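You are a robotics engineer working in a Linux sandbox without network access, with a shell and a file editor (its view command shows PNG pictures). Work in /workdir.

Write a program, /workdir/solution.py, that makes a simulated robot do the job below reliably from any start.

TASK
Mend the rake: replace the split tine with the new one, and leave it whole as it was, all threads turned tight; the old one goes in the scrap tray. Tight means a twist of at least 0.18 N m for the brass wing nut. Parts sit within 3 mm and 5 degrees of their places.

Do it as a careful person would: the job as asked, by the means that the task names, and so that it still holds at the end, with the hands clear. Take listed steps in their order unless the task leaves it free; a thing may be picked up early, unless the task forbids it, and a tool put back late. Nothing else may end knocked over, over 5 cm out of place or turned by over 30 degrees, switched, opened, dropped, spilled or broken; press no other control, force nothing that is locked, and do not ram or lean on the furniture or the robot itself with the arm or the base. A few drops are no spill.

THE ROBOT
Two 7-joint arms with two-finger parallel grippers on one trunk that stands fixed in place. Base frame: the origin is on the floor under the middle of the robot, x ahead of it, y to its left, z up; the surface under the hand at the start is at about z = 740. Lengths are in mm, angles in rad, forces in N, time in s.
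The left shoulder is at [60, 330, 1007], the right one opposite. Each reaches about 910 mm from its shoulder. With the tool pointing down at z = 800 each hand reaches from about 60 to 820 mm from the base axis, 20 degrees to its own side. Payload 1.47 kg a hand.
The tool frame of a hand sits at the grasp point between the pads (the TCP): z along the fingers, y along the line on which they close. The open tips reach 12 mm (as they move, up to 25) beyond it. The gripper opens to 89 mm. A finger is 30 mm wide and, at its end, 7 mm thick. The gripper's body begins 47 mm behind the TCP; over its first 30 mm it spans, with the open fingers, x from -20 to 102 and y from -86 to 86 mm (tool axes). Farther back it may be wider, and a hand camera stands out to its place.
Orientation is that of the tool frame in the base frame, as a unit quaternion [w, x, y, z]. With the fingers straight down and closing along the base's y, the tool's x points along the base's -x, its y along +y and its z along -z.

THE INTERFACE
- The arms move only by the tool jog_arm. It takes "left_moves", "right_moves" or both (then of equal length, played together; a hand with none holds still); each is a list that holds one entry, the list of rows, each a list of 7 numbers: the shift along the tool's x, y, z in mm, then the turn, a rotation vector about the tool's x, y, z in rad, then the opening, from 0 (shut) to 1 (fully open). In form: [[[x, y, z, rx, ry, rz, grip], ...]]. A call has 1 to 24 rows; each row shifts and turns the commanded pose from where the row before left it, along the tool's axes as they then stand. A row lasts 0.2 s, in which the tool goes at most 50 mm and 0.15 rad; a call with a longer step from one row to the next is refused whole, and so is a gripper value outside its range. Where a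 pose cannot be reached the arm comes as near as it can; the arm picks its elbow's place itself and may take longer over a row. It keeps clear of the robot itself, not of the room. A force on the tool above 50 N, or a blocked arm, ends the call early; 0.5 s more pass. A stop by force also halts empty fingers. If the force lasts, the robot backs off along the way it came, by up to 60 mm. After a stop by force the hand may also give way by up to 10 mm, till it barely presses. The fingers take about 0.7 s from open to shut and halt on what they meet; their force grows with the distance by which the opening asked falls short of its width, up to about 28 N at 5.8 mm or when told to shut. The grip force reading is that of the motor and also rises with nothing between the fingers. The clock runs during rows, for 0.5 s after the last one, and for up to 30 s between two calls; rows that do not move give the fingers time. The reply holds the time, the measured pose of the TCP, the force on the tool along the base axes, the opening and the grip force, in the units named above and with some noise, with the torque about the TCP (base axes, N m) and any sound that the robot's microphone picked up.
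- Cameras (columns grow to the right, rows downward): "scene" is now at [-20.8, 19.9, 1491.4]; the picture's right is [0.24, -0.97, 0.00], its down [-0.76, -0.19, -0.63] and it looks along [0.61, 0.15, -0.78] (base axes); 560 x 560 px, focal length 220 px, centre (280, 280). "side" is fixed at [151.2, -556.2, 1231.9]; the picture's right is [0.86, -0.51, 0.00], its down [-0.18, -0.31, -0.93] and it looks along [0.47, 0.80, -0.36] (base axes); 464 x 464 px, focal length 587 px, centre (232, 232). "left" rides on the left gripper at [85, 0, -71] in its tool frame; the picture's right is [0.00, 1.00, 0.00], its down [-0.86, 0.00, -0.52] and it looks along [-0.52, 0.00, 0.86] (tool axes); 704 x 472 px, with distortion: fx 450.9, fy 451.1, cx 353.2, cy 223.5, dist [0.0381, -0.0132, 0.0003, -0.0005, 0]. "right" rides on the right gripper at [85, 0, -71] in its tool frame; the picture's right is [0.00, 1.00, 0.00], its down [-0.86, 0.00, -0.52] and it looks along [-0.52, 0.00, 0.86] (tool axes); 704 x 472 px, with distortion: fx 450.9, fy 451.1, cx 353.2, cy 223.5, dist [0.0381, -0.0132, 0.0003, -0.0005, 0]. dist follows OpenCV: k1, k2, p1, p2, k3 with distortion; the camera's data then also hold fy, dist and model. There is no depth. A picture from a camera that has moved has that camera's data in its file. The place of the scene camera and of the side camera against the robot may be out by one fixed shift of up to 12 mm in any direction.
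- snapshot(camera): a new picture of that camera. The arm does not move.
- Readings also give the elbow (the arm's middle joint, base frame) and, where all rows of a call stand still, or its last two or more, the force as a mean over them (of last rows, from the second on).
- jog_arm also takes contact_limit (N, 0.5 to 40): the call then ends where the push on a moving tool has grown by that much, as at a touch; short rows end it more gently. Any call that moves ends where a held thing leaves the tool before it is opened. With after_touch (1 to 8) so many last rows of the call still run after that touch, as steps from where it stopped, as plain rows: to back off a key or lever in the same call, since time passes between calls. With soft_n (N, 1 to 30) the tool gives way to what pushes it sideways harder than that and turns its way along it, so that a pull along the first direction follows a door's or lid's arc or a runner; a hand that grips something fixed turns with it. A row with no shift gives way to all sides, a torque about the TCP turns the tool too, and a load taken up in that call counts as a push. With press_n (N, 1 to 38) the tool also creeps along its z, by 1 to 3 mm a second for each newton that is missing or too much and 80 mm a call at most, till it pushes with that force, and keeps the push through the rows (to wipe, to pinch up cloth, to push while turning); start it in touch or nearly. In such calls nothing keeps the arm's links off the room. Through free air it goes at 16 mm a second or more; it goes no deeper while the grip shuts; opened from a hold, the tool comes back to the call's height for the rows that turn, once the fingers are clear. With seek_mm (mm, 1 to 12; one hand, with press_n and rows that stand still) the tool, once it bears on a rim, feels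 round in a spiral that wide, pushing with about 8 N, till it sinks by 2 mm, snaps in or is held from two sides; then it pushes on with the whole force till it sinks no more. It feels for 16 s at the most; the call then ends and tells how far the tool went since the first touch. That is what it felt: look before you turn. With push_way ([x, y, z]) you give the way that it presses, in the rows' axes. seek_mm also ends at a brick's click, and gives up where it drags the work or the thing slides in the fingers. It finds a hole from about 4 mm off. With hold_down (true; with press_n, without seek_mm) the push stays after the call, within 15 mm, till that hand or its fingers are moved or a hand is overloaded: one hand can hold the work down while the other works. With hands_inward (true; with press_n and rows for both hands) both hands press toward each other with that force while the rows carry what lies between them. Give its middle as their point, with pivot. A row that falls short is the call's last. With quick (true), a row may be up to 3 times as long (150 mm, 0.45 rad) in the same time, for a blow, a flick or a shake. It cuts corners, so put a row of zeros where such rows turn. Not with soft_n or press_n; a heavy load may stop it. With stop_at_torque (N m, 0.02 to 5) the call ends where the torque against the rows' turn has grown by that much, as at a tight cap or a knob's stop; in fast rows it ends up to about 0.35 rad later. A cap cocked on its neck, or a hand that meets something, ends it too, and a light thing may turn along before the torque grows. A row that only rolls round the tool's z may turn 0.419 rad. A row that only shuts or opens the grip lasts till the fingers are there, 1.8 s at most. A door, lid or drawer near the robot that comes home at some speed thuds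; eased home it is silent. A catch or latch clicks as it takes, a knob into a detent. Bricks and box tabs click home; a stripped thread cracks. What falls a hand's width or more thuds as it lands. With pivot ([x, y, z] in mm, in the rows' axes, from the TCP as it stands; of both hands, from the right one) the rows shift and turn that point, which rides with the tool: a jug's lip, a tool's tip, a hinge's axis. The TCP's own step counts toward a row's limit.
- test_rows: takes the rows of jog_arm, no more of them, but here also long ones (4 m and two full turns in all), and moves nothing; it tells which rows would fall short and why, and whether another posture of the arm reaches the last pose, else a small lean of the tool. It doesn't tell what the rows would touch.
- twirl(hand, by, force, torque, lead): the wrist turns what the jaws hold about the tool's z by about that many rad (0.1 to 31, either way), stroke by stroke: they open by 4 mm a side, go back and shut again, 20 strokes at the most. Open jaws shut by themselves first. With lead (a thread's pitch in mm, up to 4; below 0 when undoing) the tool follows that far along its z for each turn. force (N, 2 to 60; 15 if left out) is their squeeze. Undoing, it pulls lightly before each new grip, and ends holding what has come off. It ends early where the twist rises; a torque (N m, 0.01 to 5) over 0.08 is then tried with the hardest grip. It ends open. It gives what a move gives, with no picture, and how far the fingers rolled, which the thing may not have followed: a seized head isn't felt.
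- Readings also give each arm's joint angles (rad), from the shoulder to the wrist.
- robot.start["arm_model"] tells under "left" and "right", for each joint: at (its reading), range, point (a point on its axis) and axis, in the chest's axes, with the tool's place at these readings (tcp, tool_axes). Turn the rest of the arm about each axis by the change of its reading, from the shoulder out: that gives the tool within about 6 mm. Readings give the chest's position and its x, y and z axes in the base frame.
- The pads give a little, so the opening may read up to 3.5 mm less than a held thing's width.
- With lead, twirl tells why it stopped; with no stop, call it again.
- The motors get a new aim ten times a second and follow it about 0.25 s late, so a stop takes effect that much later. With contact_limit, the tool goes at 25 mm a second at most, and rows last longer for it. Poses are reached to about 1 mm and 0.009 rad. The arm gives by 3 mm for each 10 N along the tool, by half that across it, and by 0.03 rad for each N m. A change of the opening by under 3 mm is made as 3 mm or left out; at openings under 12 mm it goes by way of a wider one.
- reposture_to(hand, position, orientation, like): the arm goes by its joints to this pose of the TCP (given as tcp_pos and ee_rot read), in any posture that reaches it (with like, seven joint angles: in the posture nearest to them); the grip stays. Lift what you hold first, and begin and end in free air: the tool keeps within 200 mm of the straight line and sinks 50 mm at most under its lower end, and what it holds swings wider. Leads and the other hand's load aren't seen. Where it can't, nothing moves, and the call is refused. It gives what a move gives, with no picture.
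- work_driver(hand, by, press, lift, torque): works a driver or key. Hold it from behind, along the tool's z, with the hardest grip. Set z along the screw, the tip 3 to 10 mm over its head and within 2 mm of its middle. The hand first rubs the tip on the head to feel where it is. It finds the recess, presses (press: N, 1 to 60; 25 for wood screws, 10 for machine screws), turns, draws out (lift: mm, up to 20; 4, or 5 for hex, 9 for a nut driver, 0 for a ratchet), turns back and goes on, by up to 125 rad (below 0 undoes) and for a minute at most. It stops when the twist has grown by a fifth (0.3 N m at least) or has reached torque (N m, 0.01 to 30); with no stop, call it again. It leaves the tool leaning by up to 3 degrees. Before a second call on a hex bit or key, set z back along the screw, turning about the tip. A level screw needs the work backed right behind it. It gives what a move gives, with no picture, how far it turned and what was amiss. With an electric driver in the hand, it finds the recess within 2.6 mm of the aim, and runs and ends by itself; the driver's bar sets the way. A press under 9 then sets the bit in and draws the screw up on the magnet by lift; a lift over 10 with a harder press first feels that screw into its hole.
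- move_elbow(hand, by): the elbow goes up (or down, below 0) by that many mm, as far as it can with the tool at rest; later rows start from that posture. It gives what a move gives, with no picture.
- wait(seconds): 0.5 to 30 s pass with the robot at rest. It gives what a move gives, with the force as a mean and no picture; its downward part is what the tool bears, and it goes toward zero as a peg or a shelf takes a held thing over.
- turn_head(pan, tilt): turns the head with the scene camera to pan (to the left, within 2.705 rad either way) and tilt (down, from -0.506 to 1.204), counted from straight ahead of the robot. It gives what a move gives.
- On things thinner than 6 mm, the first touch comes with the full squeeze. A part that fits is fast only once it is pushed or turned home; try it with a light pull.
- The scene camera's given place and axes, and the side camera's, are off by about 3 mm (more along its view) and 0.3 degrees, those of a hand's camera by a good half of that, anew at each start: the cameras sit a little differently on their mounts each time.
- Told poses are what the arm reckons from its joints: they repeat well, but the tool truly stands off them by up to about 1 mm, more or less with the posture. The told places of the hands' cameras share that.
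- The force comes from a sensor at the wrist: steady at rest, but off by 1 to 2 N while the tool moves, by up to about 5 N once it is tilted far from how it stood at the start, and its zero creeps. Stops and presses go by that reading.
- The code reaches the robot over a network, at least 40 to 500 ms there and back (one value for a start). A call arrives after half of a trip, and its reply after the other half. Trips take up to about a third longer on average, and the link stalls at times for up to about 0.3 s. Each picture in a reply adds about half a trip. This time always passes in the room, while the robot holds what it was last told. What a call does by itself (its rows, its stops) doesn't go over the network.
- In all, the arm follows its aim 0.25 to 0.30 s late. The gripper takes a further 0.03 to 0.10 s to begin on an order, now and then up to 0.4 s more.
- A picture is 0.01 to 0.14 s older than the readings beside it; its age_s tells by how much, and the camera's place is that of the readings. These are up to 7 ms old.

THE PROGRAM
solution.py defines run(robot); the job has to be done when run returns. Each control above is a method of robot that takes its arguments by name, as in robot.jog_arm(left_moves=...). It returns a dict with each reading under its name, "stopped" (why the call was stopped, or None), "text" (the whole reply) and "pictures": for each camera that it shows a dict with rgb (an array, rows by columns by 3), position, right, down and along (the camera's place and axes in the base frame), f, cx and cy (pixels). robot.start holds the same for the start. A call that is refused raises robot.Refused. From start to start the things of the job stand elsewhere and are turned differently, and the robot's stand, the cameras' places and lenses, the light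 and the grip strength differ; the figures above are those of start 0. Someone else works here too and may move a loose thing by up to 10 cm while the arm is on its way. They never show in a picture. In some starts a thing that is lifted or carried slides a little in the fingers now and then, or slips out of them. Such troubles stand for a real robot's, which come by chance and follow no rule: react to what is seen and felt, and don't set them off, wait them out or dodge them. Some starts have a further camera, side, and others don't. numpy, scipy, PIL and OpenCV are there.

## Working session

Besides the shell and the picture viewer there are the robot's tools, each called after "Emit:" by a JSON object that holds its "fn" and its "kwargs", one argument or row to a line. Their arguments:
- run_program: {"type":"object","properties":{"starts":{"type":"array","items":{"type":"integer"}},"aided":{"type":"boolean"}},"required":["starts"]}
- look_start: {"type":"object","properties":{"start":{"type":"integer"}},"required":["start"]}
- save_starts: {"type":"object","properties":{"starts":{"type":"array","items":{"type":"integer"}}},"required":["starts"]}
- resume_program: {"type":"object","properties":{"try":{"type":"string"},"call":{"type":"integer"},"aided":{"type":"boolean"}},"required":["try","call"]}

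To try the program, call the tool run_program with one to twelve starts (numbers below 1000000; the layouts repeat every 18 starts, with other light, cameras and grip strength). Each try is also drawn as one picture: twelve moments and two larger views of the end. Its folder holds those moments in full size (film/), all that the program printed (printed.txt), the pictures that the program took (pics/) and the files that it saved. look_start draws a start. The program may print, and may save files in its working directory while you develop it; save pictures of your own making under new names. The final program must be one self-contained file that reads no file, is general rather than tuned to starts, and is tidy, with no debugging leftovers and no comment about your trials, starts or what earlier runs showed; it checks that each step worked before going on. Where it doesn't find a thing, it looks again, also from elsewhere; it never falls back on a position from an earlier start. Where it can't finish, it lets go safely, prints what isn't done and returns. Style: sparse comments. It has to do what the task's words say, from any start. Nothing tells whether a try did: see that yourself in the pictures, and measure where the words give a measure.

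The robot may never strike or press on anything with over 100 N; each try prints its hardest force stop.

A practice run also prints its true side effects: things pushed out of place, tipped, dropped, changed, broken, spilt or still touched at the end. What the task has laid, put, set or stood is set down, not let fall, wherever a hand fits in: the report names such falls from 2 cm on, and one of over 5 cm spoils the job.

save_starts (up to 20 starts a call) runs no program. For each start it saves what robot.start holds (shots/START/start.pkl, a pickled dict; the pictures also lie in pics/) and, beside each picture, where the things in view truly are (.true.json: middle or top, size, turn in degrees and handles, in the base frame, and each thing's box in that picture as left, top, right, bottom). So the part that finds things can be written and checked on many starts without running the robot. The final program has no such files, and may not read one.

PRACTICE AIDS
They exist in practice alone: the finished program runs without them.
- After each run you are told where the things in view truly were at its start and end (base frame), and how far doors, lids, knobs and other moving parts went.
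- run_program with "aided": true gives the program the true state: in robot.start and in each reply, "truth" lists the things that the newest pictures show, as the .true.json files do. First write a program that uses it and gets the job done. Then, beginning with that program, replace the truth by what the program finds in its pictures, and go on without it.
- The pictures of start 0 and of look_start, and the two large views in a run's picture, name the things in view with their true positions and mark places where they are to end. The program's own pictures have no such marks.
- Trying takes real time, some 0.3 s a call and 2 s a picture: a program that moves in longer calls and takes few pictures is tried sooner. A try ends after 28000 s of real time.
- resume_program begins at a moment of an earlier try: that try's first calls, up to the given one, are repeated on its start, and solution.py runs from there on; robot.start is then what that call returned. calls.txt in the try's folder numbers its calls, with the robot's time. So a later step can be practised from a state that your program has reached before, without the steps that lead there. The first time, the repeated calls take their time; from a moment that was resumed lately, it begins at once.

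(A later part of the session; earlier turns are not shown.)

```bash
cd /workdir && sed -n 420,830p solution.py
```

```text
                      for end in (STUD_SPAN, -STUD_SPAN) for shift in np.arange(-reach, reach, 0.7))
    point, yaw, found = fit_level(view, outline, point + shift * heading(yaw), yaw, [2, 2, 0.01], (5, 3, 2, 1.5))
    return (point, yaw) if found > 0.42 and mark > 0.12 else None


def spot_tray(view, hidden):
    """The tray as a bright rectangle with bench around it: (middle of its rim, yaw), or None."""
    step = 3.0
    grid = np.mgrid[150:1000:step, -700:700:step, TRAY_RIM:TRAY_RIM + 1].transpose(1, 2, 3, 0)[:, :, 0]
    pixels = view.project(grid)
    marks = ((view.grey & (view.light > 0.5)).astype(np.float32) - view.bench) * ~hidden
    chart = view.sample(marks, pixels) * view.inside(pixels).astype(np.float32)
    offsets = np.mgrid[-36:37, -36:37].transpose(1, 2, 0) * step
    best = (0.4, None, 0.0)
    for yaw in rad(np.arange(0, 180, 6)):
        beyond = (abs(offsets @ turn(yaw * UP)[:2, :2]) - TRAY / 2).max(2)
        within, around = (beyond < -2) & (beyond > -30), (beyond > 3) & (beyond < 20)
        scores = [cv2.filter2D(chart, -1, (zone / zone.sum()).astype(np.float32), borderType=cv2.BORDER_CONSTANT)
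                  for zone in (within, around)]
        score = np.minimum(scores[0], -1.3 * scores[1]) + 0.2 * (scores[0] - scores[1])
        index = np.unravel_index(score.argmax(), score.shape)
        if score[index] > best[0]:
            best = (score[index], grid[index], yaw)
    if best[1] is None:
        return None
    point, yaw, found = fit_level(view, tray_outline(), best[1], best[2], [4, 4, 0.06], (8, 5, 3, 2, 2))
    return (point, yaw) if found > 0.4 else None


# ---------------------------------------------------------------- parts that lie anyhow

def rod(*stations):
    return np.vstack([ring(radius, height, count=14)[:, 0] for radius, height in stations])


def slant(axis, other_axis):
    """Angle between two lines, in degrees."""
    return np.degrees(np.arccos(min(abs(axis @ other_axis), 1.0)))


class Part:
    """A body of convex pieces.

    Each kind tells the attitudes in which it rests, its colour, where it can be held (cost, place of the
    fingertips, yaw and pitch of the tool), and its fault: how far an attitude is from the one wanted.
    """
    rolls, perch = (0,), HEAD_TOP

    def __init__(self, name, pieces):
        self.name = name
        self.points, self.cuts = np.vstack(pieces), np.cumsum([len(piece) for piece in pieces])[:-1]
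        self.middle = (self.points.min(0) + self.points.max(0)) / 2
        self.size = np.ptp(self.points, axis=0).max()

    def foot(self, pose):
        return placed(self.points, pose)[:, 2].min()

    def resting(self, point, rotation):
        """The pose with the part's middle over a point and its foot at the point's height."""
        origin = at(point - rotation @ self.middle, 0)
        return at(origin, point[2] - self.foot((origin, rotation))), rotation


class Nut(Part):
    opening, perch = 46.0, KEEPER_TOP
    rests = [turn(rad(roll) * Y) @ turn(rad(tilt) * X)
             for tilt, roll in ((0, 0), (90, -22), (90, 0), (90, 22), (128, 0), (180, 0))]

    def __init__(self):
        wings = [np.array([(end * r, face, z) for r, z in WING for face in (1.85, -1.85)]) for end in (1, -1)]
        super().__init__('nut', [rod((HUB_RADIUS, 0), (HUB_RADIUS, HUB_HEIGHT)), *wings])

    def colour(self, view):
        return view.brass

    def holds(self, pose):
        """A lying nut is best held by its wing tips, with its base sticking out from the fingers."""
        baseward = near(bearing(pose[1][:, 0]) + PI / 2, bearing(-pose[1][:, 2]), PI)
        lying = pose[1][2, 2] < 0.7
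        height = self.perch + 1.5 if pose[0][2] > BEAM_TOP else self.foot(pose) + (-1.5 if lying else 2)
        if lying:
            yield 0, at(placed(18 * UP, pose), height) - 7 * heading(baseward), baseward, 0.0
        for angle, shy in itertools.product(range(0, 360, 15), (0, 9)):
            cost, yaw = {90: 50, 0: 60}.get(angle % 180, 90) + 4 * shy, baseward + rad(angle)
            if lying or not shy or angle % 180 == 0:
                yield cost, at(placed(self.middle, pose), height + shy) - shy * heading(yaw), yaw, 0.0

    def fault(self, rotation, yaw):
        """Let go at under 40 degrees, a nut rights itself; else it had best lie on its hub, base to the robot."""
        tilt = np.degrees(np.arccos(np.clip(rotation[2, 2], -1, 1)))
        return min(tilt, min(48 + 4 * abs(tilt - 90), 98 + 4 * abs(tilt - 128)) - 8 * rotation[0, 2])


class Keeper(Part):
    opening, rests, rolls = 38.0, [np.eye(3), turn(PI / 2 * X)], (0, 45, -45)

    def __init__(self):
        corners = itertools.product(np.linspace(-0.5, 0.5, 9), (-0.5, 0.5), (-1, 0))
        super().__init__('keeper', [KEEPER * list(corners)])

    def colour(self, view):
        return view.red

    def holds(self, pose):
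        depth = abs(pose[1][2, 1:]) @ KEEPER[1:] / 2 - 11
        for axis in (pose[1][:, 0], -pose[1][:, 0]):
            for along in (0, 55, -55, 100, -100):
                tips = placed(self.middle, pose) + along * axis + depth * UP
                yield abs(along) / 3, tips, bearing(axis), np.arcsin(axis[2])

    def fault(self, rotation, yaw):
        return slant(rotation[:, 2], UP) + slant(rotation[:, 0], heading(yaw))


class Tine(Part):
    opening, rests = 30.0, [turn(rad(tilt) * Y) for tilt in (87, 115, 68)]

    def __init__(self, name, pale):
        self.pale = pale
        super().__init__(name, [rod((HEAD_RADIUS, 0), (HEAD_RADIUS, -HEAD_HEIGHT)),
                                rod((5, -HEAD_HEIGHT), (5, -45), (5, -73), (1.8, -TINE_LENGTH))])

    def colour(self, view):
        if self.pale:
            return view.yellow & ~view.brass
        around = cv2.morphologyEx(view.light, cv2.MORPH_CLOSE, np.ones((35, 35)))
        labels = cv2.connectedComponents((view.light < 0.35).astype(np.uint8))[1]
        fingers = grown(np.isin(labels, labels[-1]) & (labels > 0), 5)
        darker = view.light < np.where(grown(view.bench, 8), 0.8, 0.63) * around
        shaded = darker & ~(view.bench | view.yellow | view.red | fingers)
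        return grown(~grown(~shaded, 2), 2)

    def holds(self, pose):
        """The new tine is best held by its head, with the point away from the camera."""
        for down, radius in ((5, 8), (45, 6), (70, 5)):
            for way in (1, -1):
                cost = 0.7 * (down - 5) + 30 * (way < 0) if self.pale else abs(down - 45)
                yield cost, placed(-down * UP, pose) - radius * UP, bearing(-way * pose[1][:, 2]), 0.0

    def fault(self, rotation, yaw):
        return slant(rotation[:, 2], heading(yaw))


NUT, STRIP, NEW_TINE, SPLIT_TINE = Nut(), Keeper(), Tine('new tine', True), Tine('split tine', False)


class Patch:
    """The pixels of a part's colour near a point, in a picture where some of the part may be hidden."""

    def __init__(self, view, part, shown, hidden, point):
        labels = cv2.connectedComponents(shown.astype(np.uint8))[1]
        close = view.covered([cube(point, part.size / 4)]) & shown
        self.view, self.part, self.shown = view, part, np.isin(labels, labels[close])
        self.against = np.where(hidden | shown, 0.35, 1.0) * ~self.shown
        self.area = self.shown.sum()

    def overlap(self, pose):
        """The number of pixels that silhouette and colour share, and the number that either takes up."""
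        pixels = self.view.project(placed(self.part.points, pose))
        low, high = (np.clip(edge, 0, self.view.size).astype(int) for edge in (pixels.min(0) - 1, pixels.max(0) + 2))
        if (high <= low).any():
            return 0, self.area
        drawn, window = np.zeros((high - low)[::-1], np.uint8), np.s_[low[1]:high[1], low[0]:high[0]]
        for piece in np.split((16 * (pixels - low)).astype(np.int32), self.part.cuts):
            cv2.fillConvexPoly(drawn, cv2.convexHull(piece), 1, shift=4)
        return np.count_nonzero(drawn & self.shown[window]), self.area + (drawn * self.against[window]).sum()


def fit_silhouette(part, patches, point):
    """The pose, resting at about the point, that fits the patches best, and their match from 0 to 1."""
    def match(pose):
        both, either = np.sum([patch.overlap(pose) for patch in patches], 0)
        return both / max(either, 1)

    def improve(pose, moves, steps):
        best = match(pose)
        for step in steps:
            for _ in range(15):
                before = best
                for move in np.vstack([moves, -moves]) * step:
                    origin, rotation = swung(pose, placed(part.middle, pose), turn(move[3:] * 2.5 / part.size))
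                    trial = origin + move[:3], rotation
                    if (score := match(trial)) > best:
                        best, pose = score, trial
                if best == before:
                    break
        return best, pose

    fits = []
    for rest in part.rests:
        starts = sorted((part.resting(point, turn(yaw * UP) @ rest) for yaw in rad(np.arange(0, 360, 10))), key=match)
        reverse = [pose for pose in starts if (pose[1] @ starts[-1][1].T)[0, 0] < 0]
        fits += [improve(pose, np.eye(6)[[0, 1, 5]], (8, 3, 1, 0.4)) for pose in (starts[-1], reverse[-1])]
    fits.sort(key=lambda fit: -fit[0])
    if len(patches) > 1:
        freed = [improve(pose, np.eye(6), (6, 3, 1.5, 0.6)) for _, pose in fits[:4]]
        fits += [(score - 0.05, pose) for score, pose in freed]
    return max(fits, key=lambda fit: fit[0])[::-1]


# ---------------------------------------------------------------- the arms

FULL_OPENING = 88.8
CAMERA = np.array([85.0, 0.0, -71.0])
SAFE_HEIGHT = STUD_TOP + 50
SWING_HEIGHT = SAFE_HEIGHT + 55  # a move by the joints may dip by 50 mm
MOST_STRETCH = 636.0


def attitude(yaw, lean=LEVEL):
    """Fingers down with the camera toward -heading(yaw), then leaned by a level rotation vector."""
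    return turn(lean) @ turn(yaw * UP) @ np.diag([-1.0, 1.0, -1.0])


def yaw_and_lean(rotation):
    axis = np.cross(-UP, rotation[:, 2])
    lean = axis / max(norm(axis), 1e-9) * np.arctan2(norm(axis), -rotation[2, 2])
    return bearing(-(turn(-lean) @ rotation)[:, 0]), lean


def pitched(yaw, pitch, roll=0.0):
    """An attitude with the camera's side lowered by pitch, then rolled about heading(yaw)."""
    return turn(roll * heading(yaw)) @ attitude(yaw, pitch * heading(yaw - PI / 2))


def righting_pitch(grasp):
    """The pitch at which a part with this pose in the hand stands upright."""
    return np.arctan2(-grasp[1][0, 2], -grasp[1][2, 2])


def other(hand):
    return HANDS[hand == 'left']


def shoulder(hand):
    return np.array([60.0, 330.0 * SIDE[hand], 1007.0])


def rest_pose(hand):
    return np.array([380.0, 340.0 * SIDE[hand], SAFE_HEIGHT + 80]), attitude(PI + SIDE[hand] * PI / 2)


def middle_yaw(hand, point):
    """The yaw at which the last joint is in the middle of its range."""
    return PI + bearing(point - shoulder(hand))


def easy_posture(hand, pose):
    """Roughly the joint angles with the elbow up, between shoulder and hand."""
    swivel = near(yaw_and_lean(pose[1])[0] - middle_yaw(hand, pose[0]), 0)
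    return [float(-SIDE[hand] * bearing(pose[0] - shoulder(hand))), 0.2, 0.0, 1.4, 0.0, 1.3, float(SIDE[hand] * swivel)]


def stretch(hand, pose):
    """Distance from the shoulder to the wrist."""
    x, y, z = local(shoulder(hand), pose)
    return np.hypot(z + 247, np.hypot(x, y) - 76)


def within_reach(hand, pose):
    point, rotation = pose
    for _ in range(100):
        if stretch(hand, (point, rotation)) < MOST_STRETCH + 4:
            break
        point = point + 4 * heading(middle_yaw(hand, point))
    return point, rotation


def aloft(hand, pose, height):
    return within_reach(hand, (at(pose[0], max(pose[0][2], height)), pose[1]))


def hand_points(width):
    """Points on the fingertips, fingers, knuckles, body, camera and wrist, in the tool's frame."""
    half = width / 2
    slices = [(25, -15, 15, half + 7), (10, -15, 15, half + 14), (-16, -15, 15, half + 15), (-28, -13, 13, half + 33),
              (-38, -13, 13, half + 49), (-58, -13, 13, half + 49), (-48, -22, 30, 50), (-100, -33, 35, 50),
              (-82, -56, -32, 18), (-116, -56, -32, 18), (-62, 70, 102, 24), (-100, 40, 105, 24), (-170, -40, 40, 52)]
    return np.array([(x, y, z) for z, back, front, side in slices
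                     for x in np.linspace(back, front, 5) for y in np.linspace(-side, side, 7)])


def gap(points, boxes):
    """Least distance from points to boxes."""
    return min((norm(np.maximum(np.maximum(low - local(points, pose), local(points, pose) - high), 0), axis=1).min()
                for pose, low, high in boxes), default=np.inf)


def best_way(hand, options, width, boxes):
    """The poses of the cheapest (cost, poses) that the arm reaches and the hand has room for, or None."""
    points, best = hand_points(width), (np.inf, None)
    for cost, poses in sorted(options, key=lambda option: option[0]):
        if cost >= best[0]:
            break
        swivel = abs(near(yaw_and_lean(poses[0][1])[0] - middle_yaw(hand, poses[0][0]), 0))
        if swivel > 2.6 or max(stretch(hand, pose) for pose in [raised(poses[0], 45), *poses]) > MOST_STRETCH:
            continue
        room = min(gap(placed(points, pose), boxes) for pose in poses)
        cost += 2 * max(20 - room, 0) + 30 * max(swivel - 2, 0)
        if room > 2 and cost < best[0]:
            best = cost, poses
    return best[1]


class Arms:
    def __init__(self, robot):
        self.robot, self.state = robot, dict(robot.start)
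        self.opening = dict.fromkeys(HANDS, FULL_OPENING)
        self.held = dict.fromkeys(HANDS, 0.0)
        self.mount_error = dict.fromkeys(HANDS, LEVEL)

    def pose(self, hand):
        w, x, y, z = self.state[hand + '_ee_rot']
        return np.array(self.state[hand + '_tcp_pos'], float), Rotation.from_quat([x, y, z, w]).as_matrix()

    def yaw(self, hand):
        point, rotation = self.pose(hand)
        last_joint = self.state[hand + '_joint angles'][6]
        return near(yaw_and_lean(rotation)[0], middle_yaw(hand, point) + SIDE[hand] * last_joint)

    def width(self, hand):
        return self.state[hand + '_grip_width']

    def force(self, hand):
        return np.array(self.state[hand + '_contact_force'], float)

    def twist(self, hand):
        return self.state[hand + '_torque'][2]

    def look(self, camera):
        return View(self.robot.snapshot(camera=camera)['pictures'][camera], self.mount_error.get(camera, LEVEL))

    def row(self, hand, shift=LEVEL, spin=LEVEL):
        return [*map(float, shift), *map(float, spin), min(self.opening[hand] / FULL_OPENING, 1.0)]

    def still(self, hand, count=1):
        return [self.row(hand)] * count

    def jaws(self, hand, width):
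        self.opening[hand] = float(width)
        if width:
            self.held[hand] = 0.0
        return self.still(hand)

    def roll(self, hand, yaw_change, step=0.4):
        count = int(np.ceil(abs(yaw_change) / step))
        return [self.row(hand, spin=-yaw_change / count * UP) for _ in range(count)]

    def path(self, hand, goals, step):
        point, rotation = self.pose(hand)
        yaw, lean, rows = self.yaw(hand), yaw_and_lean(rotation)[1], []
        for goal in goals:
            new_yaw, new_lean = yaw_and_lean(goal[1])
            new_yaw, start = near(new_yaw, middle_yaw(hand, goal[0])), point
            if abs(new_yaw - yaw) > 0.6:
                rows += self.roll(hand, new_yaw - yaw)
                yaw, rotation = new_yaw, attitude(new_yaw, lean)
            count = int(max(norm(goal[0] - start) / step, (abs(new_yaw - yaw) + norm(new_lean - lean)) / 0.14)) + 1
            for part in np.arange(1, count + 1) / count:
                ahead = start + part * (goal[0] - start)
                turned = attitude(yaw + part * (new_yaw - yaw), lean + part * (new_lean - lean))
                rows.append(self.row(hand, (ahead - point) @ rotation, rotvec(rotation.T @ turned)))
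                point, rotation = ahead, turned
            yaw, lean = new_yaw, new_lean
            rows += self.still(hand)
        return rows

    def play(self, rows, **options):
        """Runs rows for one or both hands; tells whether they ran to their end."""
        count = max(map(len, rows.values()))
        rows = {hand: moves + self.still(hand, count - len(moves)) for hand, moves in rows.items()}
        for first in range(0, count, 24):
            reply = self.robot.jog_arm(**{hand + '_moves': [moves[first:first + 24]] for hand, moves in rows.items()},
                                       **options)
            self.state.update(reply)
            for hand in HANDS:
                gone = f'({hand} hand): the held thing left' in reply['text']
                if self.held[hand] and (gone or self.width(hand) < self.held[hand] - 3):
                    self.held[hand] = 0.0
                    raise Again(f'a part slipped out of the {hand} hand')
            if reply['stopped'] or 'out of reach' in reply['text']:
                return False
        return True

    def run_through(self, routes, step=45):
        for _ in range(2):
            if self.play({hand: self.path(hand, goals, step) + self.still(hand) for hand, goals in routes.items()}):
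                return
            if 'the held thing left' not in self.state['text']:
                break
        raise Again('a move was cut short')

    def go(self, hand, *goals, step=45):
        self.run_through({hand: goals}, step)

    def rise(self, hand, by, step=45):
        self.go(hand, raised(self.pose(hand), by), step=step)

    def feel(self, hand, *goals, limit=3.0, step=2.0):
        """Moves until something is touched; tells whether it was."""
        return not self.play({hand: self.path(hand, goals, step)}, contact_limit=limit)

    def reach_for(self, hand, goal, last=25):
        """Takes the open hand down around a thing, the last of the way by feel."""
        self.go(hand, raised(goal, last))
        if self.feel(hand, goal, limit=6, step=5) and self.pose(hand)[0][2] > goal[0][2] + 3:
            raise Again(f'the {hand} hand met something on its way down')

    def weigh(self, hand):
        self.play({hand: self.still(hand, 3)})
        return -self.force(hand)[2]
```

```bash
cd /workdir && sed -n 830,1330p solution.py
```

```text
        return -self.force(hand)[2]

    def open(self, hand, width):
        self.play({hand: self.jaws(hand, width)})

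    def try_grip(self, hand, least, most):
        """Shuts the fingers; tells whether they hold a thing of that width, and opens them again if not."""
        self.play({hand: self.jaws(hand, 0) + self.still(hand)})
        if not least < self.width(hand) < most:
            self.open(hand, self.width(hand) + 15)
            return False
        self.held[hand] = least
        return True

    def grip(self, hand, least, most):
        if not self.try_grip(hand, least, most):
            raise Again(f'the {hand} hand missed its grip')

    def askew(self, hand):
        """Whether the shoulder has swung round or the elbow has sunk, as they may on a straight way."""
        joints = self.state[hand + '_joint angles']
        return abs(joints[0] - easy_posture(hand, self.pose(hand))[0]) > 1.3 or abs(joints[4]) > 0.9

    def swing(self, hand, pose):
        """Goes by the joints into the easy posture; tells whether it could."""
        x, y, z, w = Rotation.from_matrix(pose[1]).as_quat().tolist()
        try:
            self.state.update(self.robot.reposture_to(hand=hand, position=pose[0].tolist(), orientation=[w, x, y, z],
                                                      like=easy_posture(hand, pose)))
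        except self.robot.Refused:
            return False
        if self.state['stopped']:
            raise Again('a move was cut short')
        return True

    def travel(self, goals, height=SAFE_HEIGHT):
        """Up, across and down to the goals; an idle hand that is in the way goes aside first."""
        routes = {}
        for hand in sorted(goals, key=lambda hand: SIDE[hand] * self.pose(hand)[0][1]):
            here, goal, idle = self.pose(hand), goals[hand], other(hand)
            passed = np.linspace(here[0], goal[0], 20) - self.pose(idle)[0]
            if idle not in goals and not self.held[idle] and (
                    norm(passed[:, :2], axis=1).min() < 200 or SIDE[hand] * passed[-1, 1] < 100):
                self.travel({idle: rest_pose(idle), hand: here})
            routes[hand], distance = [goal], norm((goal[0] - here[0])[:2])
            if distance < 4 and norm(rotvec(goal[1].T @ here[1])) < 0.1:
                continue
            up, across = aloft(hand, here, height), aloft(hand, goal, height)
            routes[hand] = [up, across, goal]
            free = not self.held[hand] and max(here[1][2, 2], goal[1][2, 2]) < -0.75
            if free and (distance > 150 or self.askew(hand)):
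                if here[0][2] < SWING_HEIGHT - 3:
                    self.go(hand, up, aloft(hand, here, SWING_HEIGHT))
                if self.swing(hand, aloft(hand, goal, SWING_HEIGHT)):
                    routes[hand] = [across, goal]
        self.run_through(routes)


# ---------------------------------------------------------------- the bench and what is on it

LOOK_HEIGHT = BENCH + 240
TINE_HEIGHT = STUD_TOP + 130
NUT_BOX = [((-18, -9, 0), (18, 9, 21))]
BOXES = {'plates': [((-42, -174, 0), (42, 174, 8)), ((40, -22, 0), (215, 22, 8))],
         'posts': [((-32, 122, 0), (32, 164, 103)), ((-32, -164, 0), (32, -122, 103)), ((170, -20, 0), (210, 20, 115))],
         'wood': [((-19, -146, 80), (19, 146, 109)), ((-10, -94, 20), (10, 94, 124)), ((15, -14, 83), (250, 14, 146))],
         'fittings': [((-12, -130, 108), (12, 130, 156))],
         'holder': [((-26, -40, 0), (26, 40, 52))], 'spare': [((-9, -9, 0), (9, 9, 108))],
         'tray': [((-71, y - 3, -25), (71, y + 3, 0)) for y in (-53, 53)]
         + [((x - 3, -56, -25), (x + 3, 56, 0)) for x in (-68, 68)],
         'keeper': [((-128, -11, -12), (128, 11, 0))], 'left': NUT_BOX, 'right': NUT_BOX}
RAKE = ('plates', 'posts', 'wood', 'fittings')


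def grips(part, pose):
    """Ways to a lying part: (cost, [start, close, grip, lifted])."""
    leans = itertools.product((0, 10, -10, 20, -20, -40), (0, 10, -10))
    for (cost, tips, yaw, slope), (pitch, roll) in itertools.product(part.holds(pose), leans):
        rotation = pitched(yaw, slope + rad(pitch), rad(roll))
        corner = [np.clip(0.6 * pitch, -12, 12), 0, 25]
        goal = tips + (part.opening / 2 + 4) * np.sin(rad(abs(roll))) * UP - rotation @ corner, rotation
        start = backed(goal, 70)
        yield cost + abs(pitch) + 3 * abs(roll), [start, backed(goal, 30), goal, raised(start, 60)]


class Bench:
    """Where things are (the nuts go by the names of their hands), and how strays are found and brought back."""

    def __init__(self, robot):
        self.arms = Arms(robot)
        self.places, self.studs, self.on_stud = {}, {}, set(HANDS)
        self.set_rake(LEVEL, PI / 2)

    def set_rake(self, middle, yaw):
        self.yaw = near(yaw - PI / 2, 0, PI)
        self.rake = upright(at(middle, BENCH), self.yaw)
        self.places.update(dict.fromkeys(RAKE, self.rake))

    def set_studs(self, places):
        self.studs.update({hand: at(point, STUD_TOP) for hand, point in places.items()})
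        self.set_rake(np.mean(list(self.studs.values()), 0), bearing(self.studs['left'] - self.studs['right']))

    def camera_to(self, side):
        """The yaw that puts a hand's camera toward the left (1) or right (-1) end of the rake."""
        return self.yaw + PI + side * PI / 2

    def on_rake(self, along, height):
        return at(placed(along * Y, self.rake), height)

    def middle_spot(self):
        """Bare bench in front of the rake that both hands reach."""
        spots = [placed(-distance * X, self.rake) for distance in range(100, 261, 10)]
        return max(spots, key=lambda spot: min(gap(np.linspace(spot - 50 * Y, spot + 50 * Y, 5), self.obstacles()), 45))

    def boxes(self, *names):
        return [(self.places[name], np.array(low, float), np.array(high, float))
                for name in names if name in self.places for low, high in BOXES[name]]

    def obstacles(self, *but):
        return self.boxes(*(name for name in BOXES if name not in but))

    def obstacles_above(self, height, *but):
        boxes = self.obstacles(*but, *['fittings'] * bool(height > BENCH + 80))
        return [(place, low, high) for place, low, high in boxes if place[0][2] + high[2] > height + 6]

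    def look_down(self, hand, point, yaw, height, ahead=0.0):
        """A picture with the point so far toward the camera's side of the TCP."""
        self.arms.travel({hand: within_reach(hand, (at(point, height) + ahead * heading(yaw), attitude(yaw)))},
                         TINE_HEIGHT if self.arms.held[hand] else SAFE_HEIGHT)
        return self.arms.look(hand)

    def sweep(self, hand, around):
        """Pictures from two sides of where a thing should be, then of the whole bench."""
        arms = self.arms
        grid = [placed(np.array([x, y, 0]), self.rake) for x in (-110, -290, 110) for y in (-330, -110, 110, 330)]
        grid.sort(key=lambda point: norm(point - around))
        for looker, point in [(hand, around)] + [(HANDS[int(point[1] < 0)], point) for point in grid]:
            if not arms.held[looker]:
                arms.jaws(looker, FULL_OPENING)
            for side in (1, -1):
                height = TINE_HEIGHT if arms.held[looker] else LOOK_HEIGHT
                yield self.look_down(looker, point, self.camera_to(side * SIDE[looker]), height, -35)

    def search(self, name, hand, around, spot):
        for view in self.sweep(hand, around):
            if (found := spot(view)) is not None:
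                return found
        raise Again(f'the {name} is nowhere to be seen')

    def set_down(self, hand, pose, opening):
        """Lowers what the hand holds until the bench takes it, at about this tool pose, and lets go."""
        arms = self.arms
        arms.travel({hand: raised(pose, 40)})
        arms.go(hand, raised(pose, 20))
        arms.held[hand] = 0.0
        arms.feel(hand, raised(pose, -8), step=3)
        arms.open(hand, opening)
        arms.rise(hand, 40, 20)

    def coloured(self, view, part):
        """The pixels of a part's colour, less those of known things that look like it."""
        alike = {NUT: self.boxes(*HANDS) + [cube(self.studs[hand], 20) for hand in self.on_stud], STRIP: [],
                 NEW_TINE: self.boxes('wood'), SPLIT_TINE: self.boxes('tray', 'holder', 'posts')}[part]
        return part.colour(view) & ~grown(view.covered(alike), 4)

    def patch(self, view, part, point):
        return Patch(view, part, self.coloured(view, part), view.dark | view.covered(self.obstacles()), point)

    def candidates(self, view, part):
        """Places on the bench or on top of the rake where a picture seems to show the part, with their match."""
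        shown, wood = self.coloured(view, part), view.covered(self.boxes('wood'))
        for blobs in zip(*(view.blobs(shown, level + 8, 80) for level in (BENCH, part.perch))):
            fits = []
            for level, blob in zip((BENCH, part.perch), blobs):
                x, y, _ = local(blob.middle, self.rake)
                if level == BENCH:
                    possible = -360 < x < 250 and abs(y) < 520 and view.share(wood, blob.points) < 0.5
                else:
                    possible = abs(x) < 20 + part.size / 3 and abs(y) < 180
                if possible and part.size / 3 < blob.length < 1.6 * part.size and 6 < blob.width < 60:
                    pose, match = fit_silhouette(part, [self.patch(view, part, blob.middle)], at(blob.middle, level))
                    fits.append((match, at(placed(part.middle, pose), level)))
            if fits:
                yield max(fits, key=lambda fit: fit[0])

    def examine(self, part, hand, point):
        """The pose of a part at about a point and its match, from two pictures taken over it."""
        looker = hand if SIDE[hand] * point[1] > -50 else other(hand)
        x = local(point, self.rake)[0]
        aside = (point[2] == BENCH) * np.sign(x) * max(90 - abs(x), 0) * self.rake[1][:, 0]
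        self.arms.jaws(looker, FULL_OPENING)
        views = [self.look_down(looker, point + aside, self.camera_to(side * SIDE[looker]), LOOK_HEIGHT, -15)
                 for side in (-1, 1)]
        return fit_silhouette(part, [self.patch(view, part, point + 8 * UP) for view in views], point)

    def locate(self, part, hand, around):
        """The pose of a stray part: the first good match, or else the best fair one on the whole bench."""
        best, examined = (None, 0.48), []
        for view in self.sweep(hand, around):
            likely = [(match, point) for match, point in self.candidates(view, part)
                      if match > 0.5 and all(norm(point - earlier) > 8 for earlier in examined)]
            for _, point in sorted(likely, key=lambda fit: norm(fit[1] - around) / 1000 - fit[0])[:2]:
                examined.append(point)
                best = max(best, self.examine(part, hand, point), key=lambda fit: fit[1])
                if best[1] > 0.6:
                    return best[0]
        if best[0] is None:
            raise Again(f'the {part.name} is nowhere to be seen')
        return best[0]

    def send_hand(self, owner, options, width, boxes):
        """Brings a hand, the owner if it can, to the first pose of the best way; returns the hand and the way."""
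        for hand in (owner, other(owner)):
            if way := best_way(hand, options, width, boxes):
                self.arms.travel({other(hand): rest_pose(other(hand))})
                self.arms.jaws(hand, width)
                self.arms.travel({hand: way[0]})
                return hand, way
        return None, None

    def pick_up(self, part, pose, owner):
        """Lifts a stray part; returns the hand that holds it and its pose in it, or None if no hand gets it."""
        arms, foot = self.arms, part.foot(pose)
        hand, way = self.send_hand(owner, list(grips(part, pose)), part.opening, self.obstacles_above(foot))
        if hand is None:
            return None, None
        start, close, goal, _ = way
        arms.go(hand, close)
        blocked = arms.feel(hand, goal, limit=5, step=4) and norm(arms.pose(hand)[0] - goal[0]) > 6
        if blocked or not arms.try_grip(hand, 7, part.opening - 5):
            arms.go(hand, start)
            return None, None
        grasp = compose(inverse(arms.pose(hand)), pose)
        arms.go(hand, close, step=6)
        arms.go(hand, start, within_reach(hand, raised(start, max(STUD_TOP - 45 - foot, 0))))
        return hand, grasp

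    def drag(self, part, pose, owner):
        """Wipes a part that no hand can get around toward open bench, with shut fingers; returns about where."""
        arms, foot, options = self.arms, part.foot(pose), []
        points, middle = placed(part.points, pose), at(placed(part.middle, pose), foot)
        boxes = self.obstacles_above(foot)
        nearest = [min(gap(points, [box]), 3) for box in boxes]
        for angle, length in itertools.product(self.yaw + rad(np.arange(0, 360, 30)), (25, 50, 80, 120)):
            shift = length * heading(angle)
            swept = np.vstack([points + share * shift for share in np.linspace(0, 1, 9)])
            if any(gap(swept, [box]) < least for box, least in zip(boxes, nearest)):
                continue
            easy = [grip for grip in grips(part, (pose[0] + shift, pose[1])) if grip[0] <= 50]
            if not any(best_way(hand, easy, part.opening + 10, boxes) for hand in HANDS):
                continue
            front, room = at(points[(points @ shift).argmax()], foot), gap(points + shift, boxes)
            touches = [(0, middle - 22 * heading(angle)), (15, middle - 11 * heading(angle)), (30, middle),
                       (50, 0.85 * front + 0.15 * middle)]
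            for (cost, touch), lean, quarter in itertools.product(touches, (0, 20, 35, 50), range(4)):
                rotation = attitude(angle + quarter * PI / 2, rad(lean) * heading(angle + PI / 2))
                start = touch + 8 * UP - 25 * rotation[:, 2], rotation
                cost += lean / 2 - min(room, 70) + length / 8 - 10 * (quarter % 2)
                above = raised(start, 30)
                options.append((cost, [backed(above, 60), above, start, (start[0] + shift, rotation)]))
        hand, way = self.send_hand(owner, options if foot < BENCH + 80 else [], 0, self.obstacles_above(foot, 'plates'))
        if hand is None:
            raise Again(f'there is no room for a hand around the {part.name}')
        shift = way[3][0] - way[2][0]
        arms.go(hand, way[1])
        arms.feel(hand, raised(way[2], -14), step=4)
        point, rotation = arms.pose(hand)
        arms.feel(hand, (point + shift - UP, rotation), limit=12, step=5)
        arms.rise(hand, 40, 20)
        return middle + shift

    def put_down(self, hand, part, grasp, spot, yaw):
        """Sets a part down as nearly in the wanted attitude as the hand can lean."""
        options, fingertips = [], hand_points(self.arms.width(hand))[:35]
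        for way, roll, pitch in itertools.product((yaw, yaw + PI), part.rolls, range(-62, 25, 2)):
            rotation = pitched(way, rad(pitch), rad(roll))
            tool = compose(part.resting(spot, rotation @ grasp[1]), inverse(grasp))
            tool = raised(tool, max(spot[2] - placed(fingertips, tool)[:, 2].min(), 0))
            cost = part.fault(rotation @ grasp[1], yaw) + abs(pitch) / 10 - 3 * SIDE[hand] * np.sin(way)
            options.append((2 * cost, [tool]))
        way = best_way(hand, options, self.arms.width(hand) + 12, self.obstacles())
        if way is None:
            raise Again(f'there is no room to put the {part.name} down')
        self.set_down(hand, way[0], self.arms.width(hand) + 12)

    def bring_back(self, part, owner, spot, yaw, slack=0.0, pose=None):
        """Moves a stray part, if need be from hand to hand, until it lies as it should; returns its pose.

        With slack it may stay that far off the spot if there is room around it. The split tine is always laid anew.
        """
        around, laid = spot, part is not SPLIT_TINE
        for _ in range(8):
            pose = pose or self.locate(part, owner, around)
            off = norm(at(placed(part.middle, pose), part.foot(pose)) - spot)
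            roomy = gap(placed(part.points, pose), self.obstacles()) > 45 and part.foot(pose) < BENCH + 8
            if laid and part.fault(pose[1], yaw) < 20 and (off < 30 or roomy and off < slack):
                return pose
            hand, grasp = self.pick_up(part, pose, owner)
            if hand is None:
                around = self.drag(part, pose, owner)
            else:
                around, laid = spot if hand == owner else self.middle_spot(), True
                self.put_down(hand, part, grasp, around, yaw if hand == owner else self.camera_to(1))
            pose = None
        raise Again(f'the {part.name} will not lie as it should')


# ---------------------------------------------------------------- the job

NUT_GRIP = 27.0      # height of the TCP over a nut's base
NUT_FREE = 6.0       # thread between a seated nut and a loose one, at 1 mm a turn
NUT_OPENING = 46.0
KEEPER_GRIP = np.array([55.0, 0.0, 14.0])
PADS = 19 * UP       # where they meet the keeper, in the tool's frame
SOCKET_DEPTH, HOLDER_DEPTH = 86.0, 42.0
TIGHT = 0.45         # N m, well above the 0.18 asked for


def triangulate(sights, height=None):
    """Where rays meet: (place, error of the camera's mount); the error is found only if the height is known."""
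    rows, sums = [], []
    for view, point in sights:
        across = np.eye(3) - np.outer(unit(point - view.eye), unit(point - view.eye))
        rows.append(across if height is None else np.c_[across[:, :2], -across @ view.axes.T])
        sums.append(across @ (view.eye - (height or 0) * UP))
    numbers = np.linalg.lstsq(np.vstack(rows), np.concatenate(sums), rcond=None)[0]
    return (numbers, LEVEL) if height is None else (at(numbers, height), numbers[2:])


def tine_grip(top, yaw, pitch, behind):
    """Tool pose for a standing tine: tilted so that one corner of the fingers passes the heads beside it."""
    rotation = pitched(yaw, -pitch)
    return top + behind * heading(yaw) - 13 * UP - rotation @ [-15, 0, 25], rotation


def sagged(grasp, hinge, hole):
    """The keeper's pose in the hand, swung until its far hole is as low as the given one."""
    far = placed(-STUD_SPAN * X, grasp)
    return swung(grasp, hinge, turn((hole - far)[2] / (hinge - far)[0] * Y))


class Job(Bench):
    def __init__(self, robot):
        super().__init__(robot)
        self.overview = [View(picture) for picture in robot.start['pictures'].values()]
        self.thread, self.spots = {}, {}
        self.tray = self.holder = self.socket = None
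        self.doubtful, self.tight, self.setbacks = set(), set(), 0

    # ---- the survey

    def wider_looks(self):
        """The pictures so far, then more of them with the arms out of the way."""
        yield
        arms = self.arms
        for x, y, pan in ((380, 400, 0.0), (480, 150, 0.4), (300, 200, -0.4)):
            arms.travel({hand: (np.array([x, y * SIDE[hand], 1090.0]), attitude(rad(180 + 135 * SIDE[hand])))
                         for hand in HANDS})
            arms.state.update(arms.robot.turn_head(pan=pan, tilt=0.85))
            self.overview += [arms.look(camera) for camera in ('scene', *HANDS)]
            yield

    def find_rake(self):
        for _ in self.wider_looks():
            strips = [blob for view in self.overview for blob in view.blobs(view.red, KEEPER_TOP - 3, 40)
                      if 170 < blob.length < 290 and blob.width < 60 and 300 < blob.middle[0] < 850]
            if strips:
                strip = min(strips, key=lambda blob: abs(blob.length - KEEPER[0]) + blob.width)
                self.set_rake(strip.middle, strip.yaw)
                if self.find_nuts():
                    return
        raise Again('the rake is nowhere to be seen')

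    def find_nuts(self):
        arms, nuts = self.arms, {}
        guesses = {hand: self.on_rake(STUD_SPAN * SIDE[hand], KEEPER_TOP) for hand in HANDS}
        for side in (1, -1):
            for hand in HANDS:
                arms.jaws(hand, 70)
            arms.travel({hand: within_reach(hand, (guesses[hand] + 115 * UP, attitude(self.camera_to(side))))
                         for hand in HANDS})
            for hand in set(HANDS) - set(nuts):
                view = arms.look(hand)
                blobs = [blob for blob in view.blobs(view.brass, KEEPER_TOP + 10, 150) if 14 < blob.length < 60]
                for blob in sorted(blobs, key=lambda blob: norm((blob.middle - guesses[hand])[:2]))[:3]:
                    seen = see_nut(view, at(blob.middle, KEEPER_TOP), 14)
                    if seen and norm(seen[0] - guesses[hand]) < 90:
                        nuts[hand] = seen[0]
                        break
            if len(nuts) == 2 and abs(norm(nuts['left'] - nuts['right']) - 2 * STUD_SPAN) < 12:
                self.set_studs(nuts)
                return True
        return False

    def see_tray(self, view):
        """Notes where a picture shows the tray; returns that, or None."""
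        seen = spot_tray(view, view.covered(self.boxes(*RAKE)))
        if seen:
            self.tray, self.places['tray'] = seen, upright(*seen)
        return seen

    def find_tray(self):
        self.search('tray', 'left', self.tray[0] if self.tray else self.on_rake(300, BENCH), self.see_tray)

    def spare_in_holder(self, view):
        for blob in view.blobs(view.yellow & ~view.covered(self.boxes('wood', 'fittings')), SPARE_TOP, 150):
            if 12 < blob.width < 24 and blob.length < 90 and local(blob.middle, self.rake)[0] < 150:
                outward = unit(at(blob.middle - view.eye, 0))
                end = blob.points[(blob.points @ outward).argmax()]
                top = see_head(view, end - HEAD_RADIUS * outward, 6)
                if top is not None and view.share(view.grey | view.dark, ring(15, -58)[:, 0] + top) > 0.6:
                    return top
        return None

    def find_spare(self):
        self.holder = self.search('new tine', 'right', self.on_rake(-250, BENCH), self.spare_in_holder)
        self.places['holder'] = self.places['spare'] = upright(at(self.holder, BENCH), self.yaw)

    def choose_spots(self):
        """Bare bench in front of the rake for the keeper and the two nuts."""
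        wishes = {'keeper': (np.array([-165, 0, 0]), (45, 150))}
        wishes.update({hand: (np.array([-150, 215 * SIDE[hand], 0]), (45, 45)) for hand in HANDS})
        shifts = sorted((np.array([x, y, 0]) for x in range(-120, 41, 10) for y in range(-100, 101, 10)), key=norm)
        for _ in self.wider_looks():
            benches = [cv2.morphologyEx(view.bench.astype(np.float32), cv2.MORPH_CLOSE, np.ones((5, 5)))
                       for view in self.overview]
            taken = self.obstacles()
            for name, (wish, (across, along)) in wishes.items():
                patch = np.mgrid[-across:across + 1:10, -along:along + 1:10, :1].reshape(3, -1).T
                for shift in shifts:
                    pose = compose(self.rake, upright(wish + shift))
                    points = placed(patch, pose)
                    pixels = [view.project(points) for view in self.overview]
                    bare = np.any([view.inside(seen) & (view.sample(bench, seen) > 0.5)
                                   for view, bench, seen in zip(self.overview, benches, pixels)], 0)
                    if bare.all() and gap(points, taken) > 10:
                        self.spots[name] = pose[0]
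                        taken.append((pose, patch.min(0), patch.max(0)))
                        break
            if len(self.spots) == len(wishes):
                return
        raise Again('there is no room to lay the parts down')

    # ---- the nuts

    def nut_on_stud(self, hand, view):
        """Place and yaw of the nut, which may be anywhere on its thread, or None."""
        return (see_nut(view, at(self.studs[hand], KEEPER_TOP + 2), 9)
                or see_nut(view, at(self.studs[hand], KEEPER_TOP + NUT_FREE + 1), 9))

    def sight_nuts(self, hands, stations):
        """Looks at the nuts on the studs from each (side, shift): rays to their hubs, and the yaw of their wings."""
        arms, sights, wings = self.arms, {hand: [] for hand in hands}, {}
        for side, ahead in stations:
            yaw = self.camera_to(side)
            for hand in hands:
                arms.jaws(hand, NUT_OPENING)
            arms.travel({hand: (at(self.studs[hand], SAFE_HEIGHT) + ahead * heading(yaw), attitude(yaw))
                         for hand in hands})
            for hand in hands:
                view = arms.look(hand)
                seen = self.nut_on_stud(hand, view)
                if seen is None:
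                    raise Again(f'the {hand} nut is not to be seen on its stud')
                sights[hand].append((view, seen[0] + HUB_HEIGHT * UP))
                wings[hand] = seen[1]
        return sights, wings

    def calibrate(self):
        """Seen from both sides and steeply, a seated nut gives away how each camera sits on its hand."""
        sights, _ = self.sight_nuts(HANDS, [(1, 50), (1, 0), (-1, 0)])
        for hand in HANDS:
            place, error = triangulate(sights[hand], KEEPER_TOP + HUB_HEIGHT)
            if norm(error) > 9:
                raise Again('the pictures of a nut disagree')
            self.arms.mount_error[hand] = self.arms.mount_error[hand] + error
            self.set_studs({hand: place})

    def measure_nuts(self, hands, last_side):
        sights, wings = self.sight_nuts(hands, [(-last_side, 0), (last_side, 0)])
        bases = {hand: triangulate(sights[hand])[0] - HUB_HEIGHT * UP for hand in hands}
        self.set_studs(bases)
        self.thread.update({hand: np.clip(base[2] - KEEPER_TOP, 0, NUT_FREE) for hand, base in bases.items()})
        return {hand: (bases[hand], wings[hand]) for hand in hands}

    def straddle_nuts(self, nuts, way):
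        """Sets the open fingers beside the hubs, with room to turn that way (1 undoes)."""
        goals = {hand: (at(base, max(base[2], KEEPER_TOP) + NUT_GRIP), attitude(near(wings, PI - 0.35 * way, PI)))
                 for hand, (base, wings) in nuts.items()}
        self.arms.travel({hand: raised(goal, 25) for hand, goal in goals.items()})
        self.arms.run_through({hand: [goal] for hand, goal in goals.items()}, 10)

    def regrip(self, hand, way):
        arms = self.arms
        return arms.jaws(hand, NUT_OPENING) + arms.roll(hand, -way * PI) + arms.still(hand)

    def stroke(self, hands, way, **options):
        """Turns the nuts to the end of the wrist's stroke, after a new grip where it is there already."""
        arms, rows, end = self.arms, {}, self.camera_to(way)
        for hand in hands:
            rows[hand], angle = [], end - arms.yaw(hand)
```

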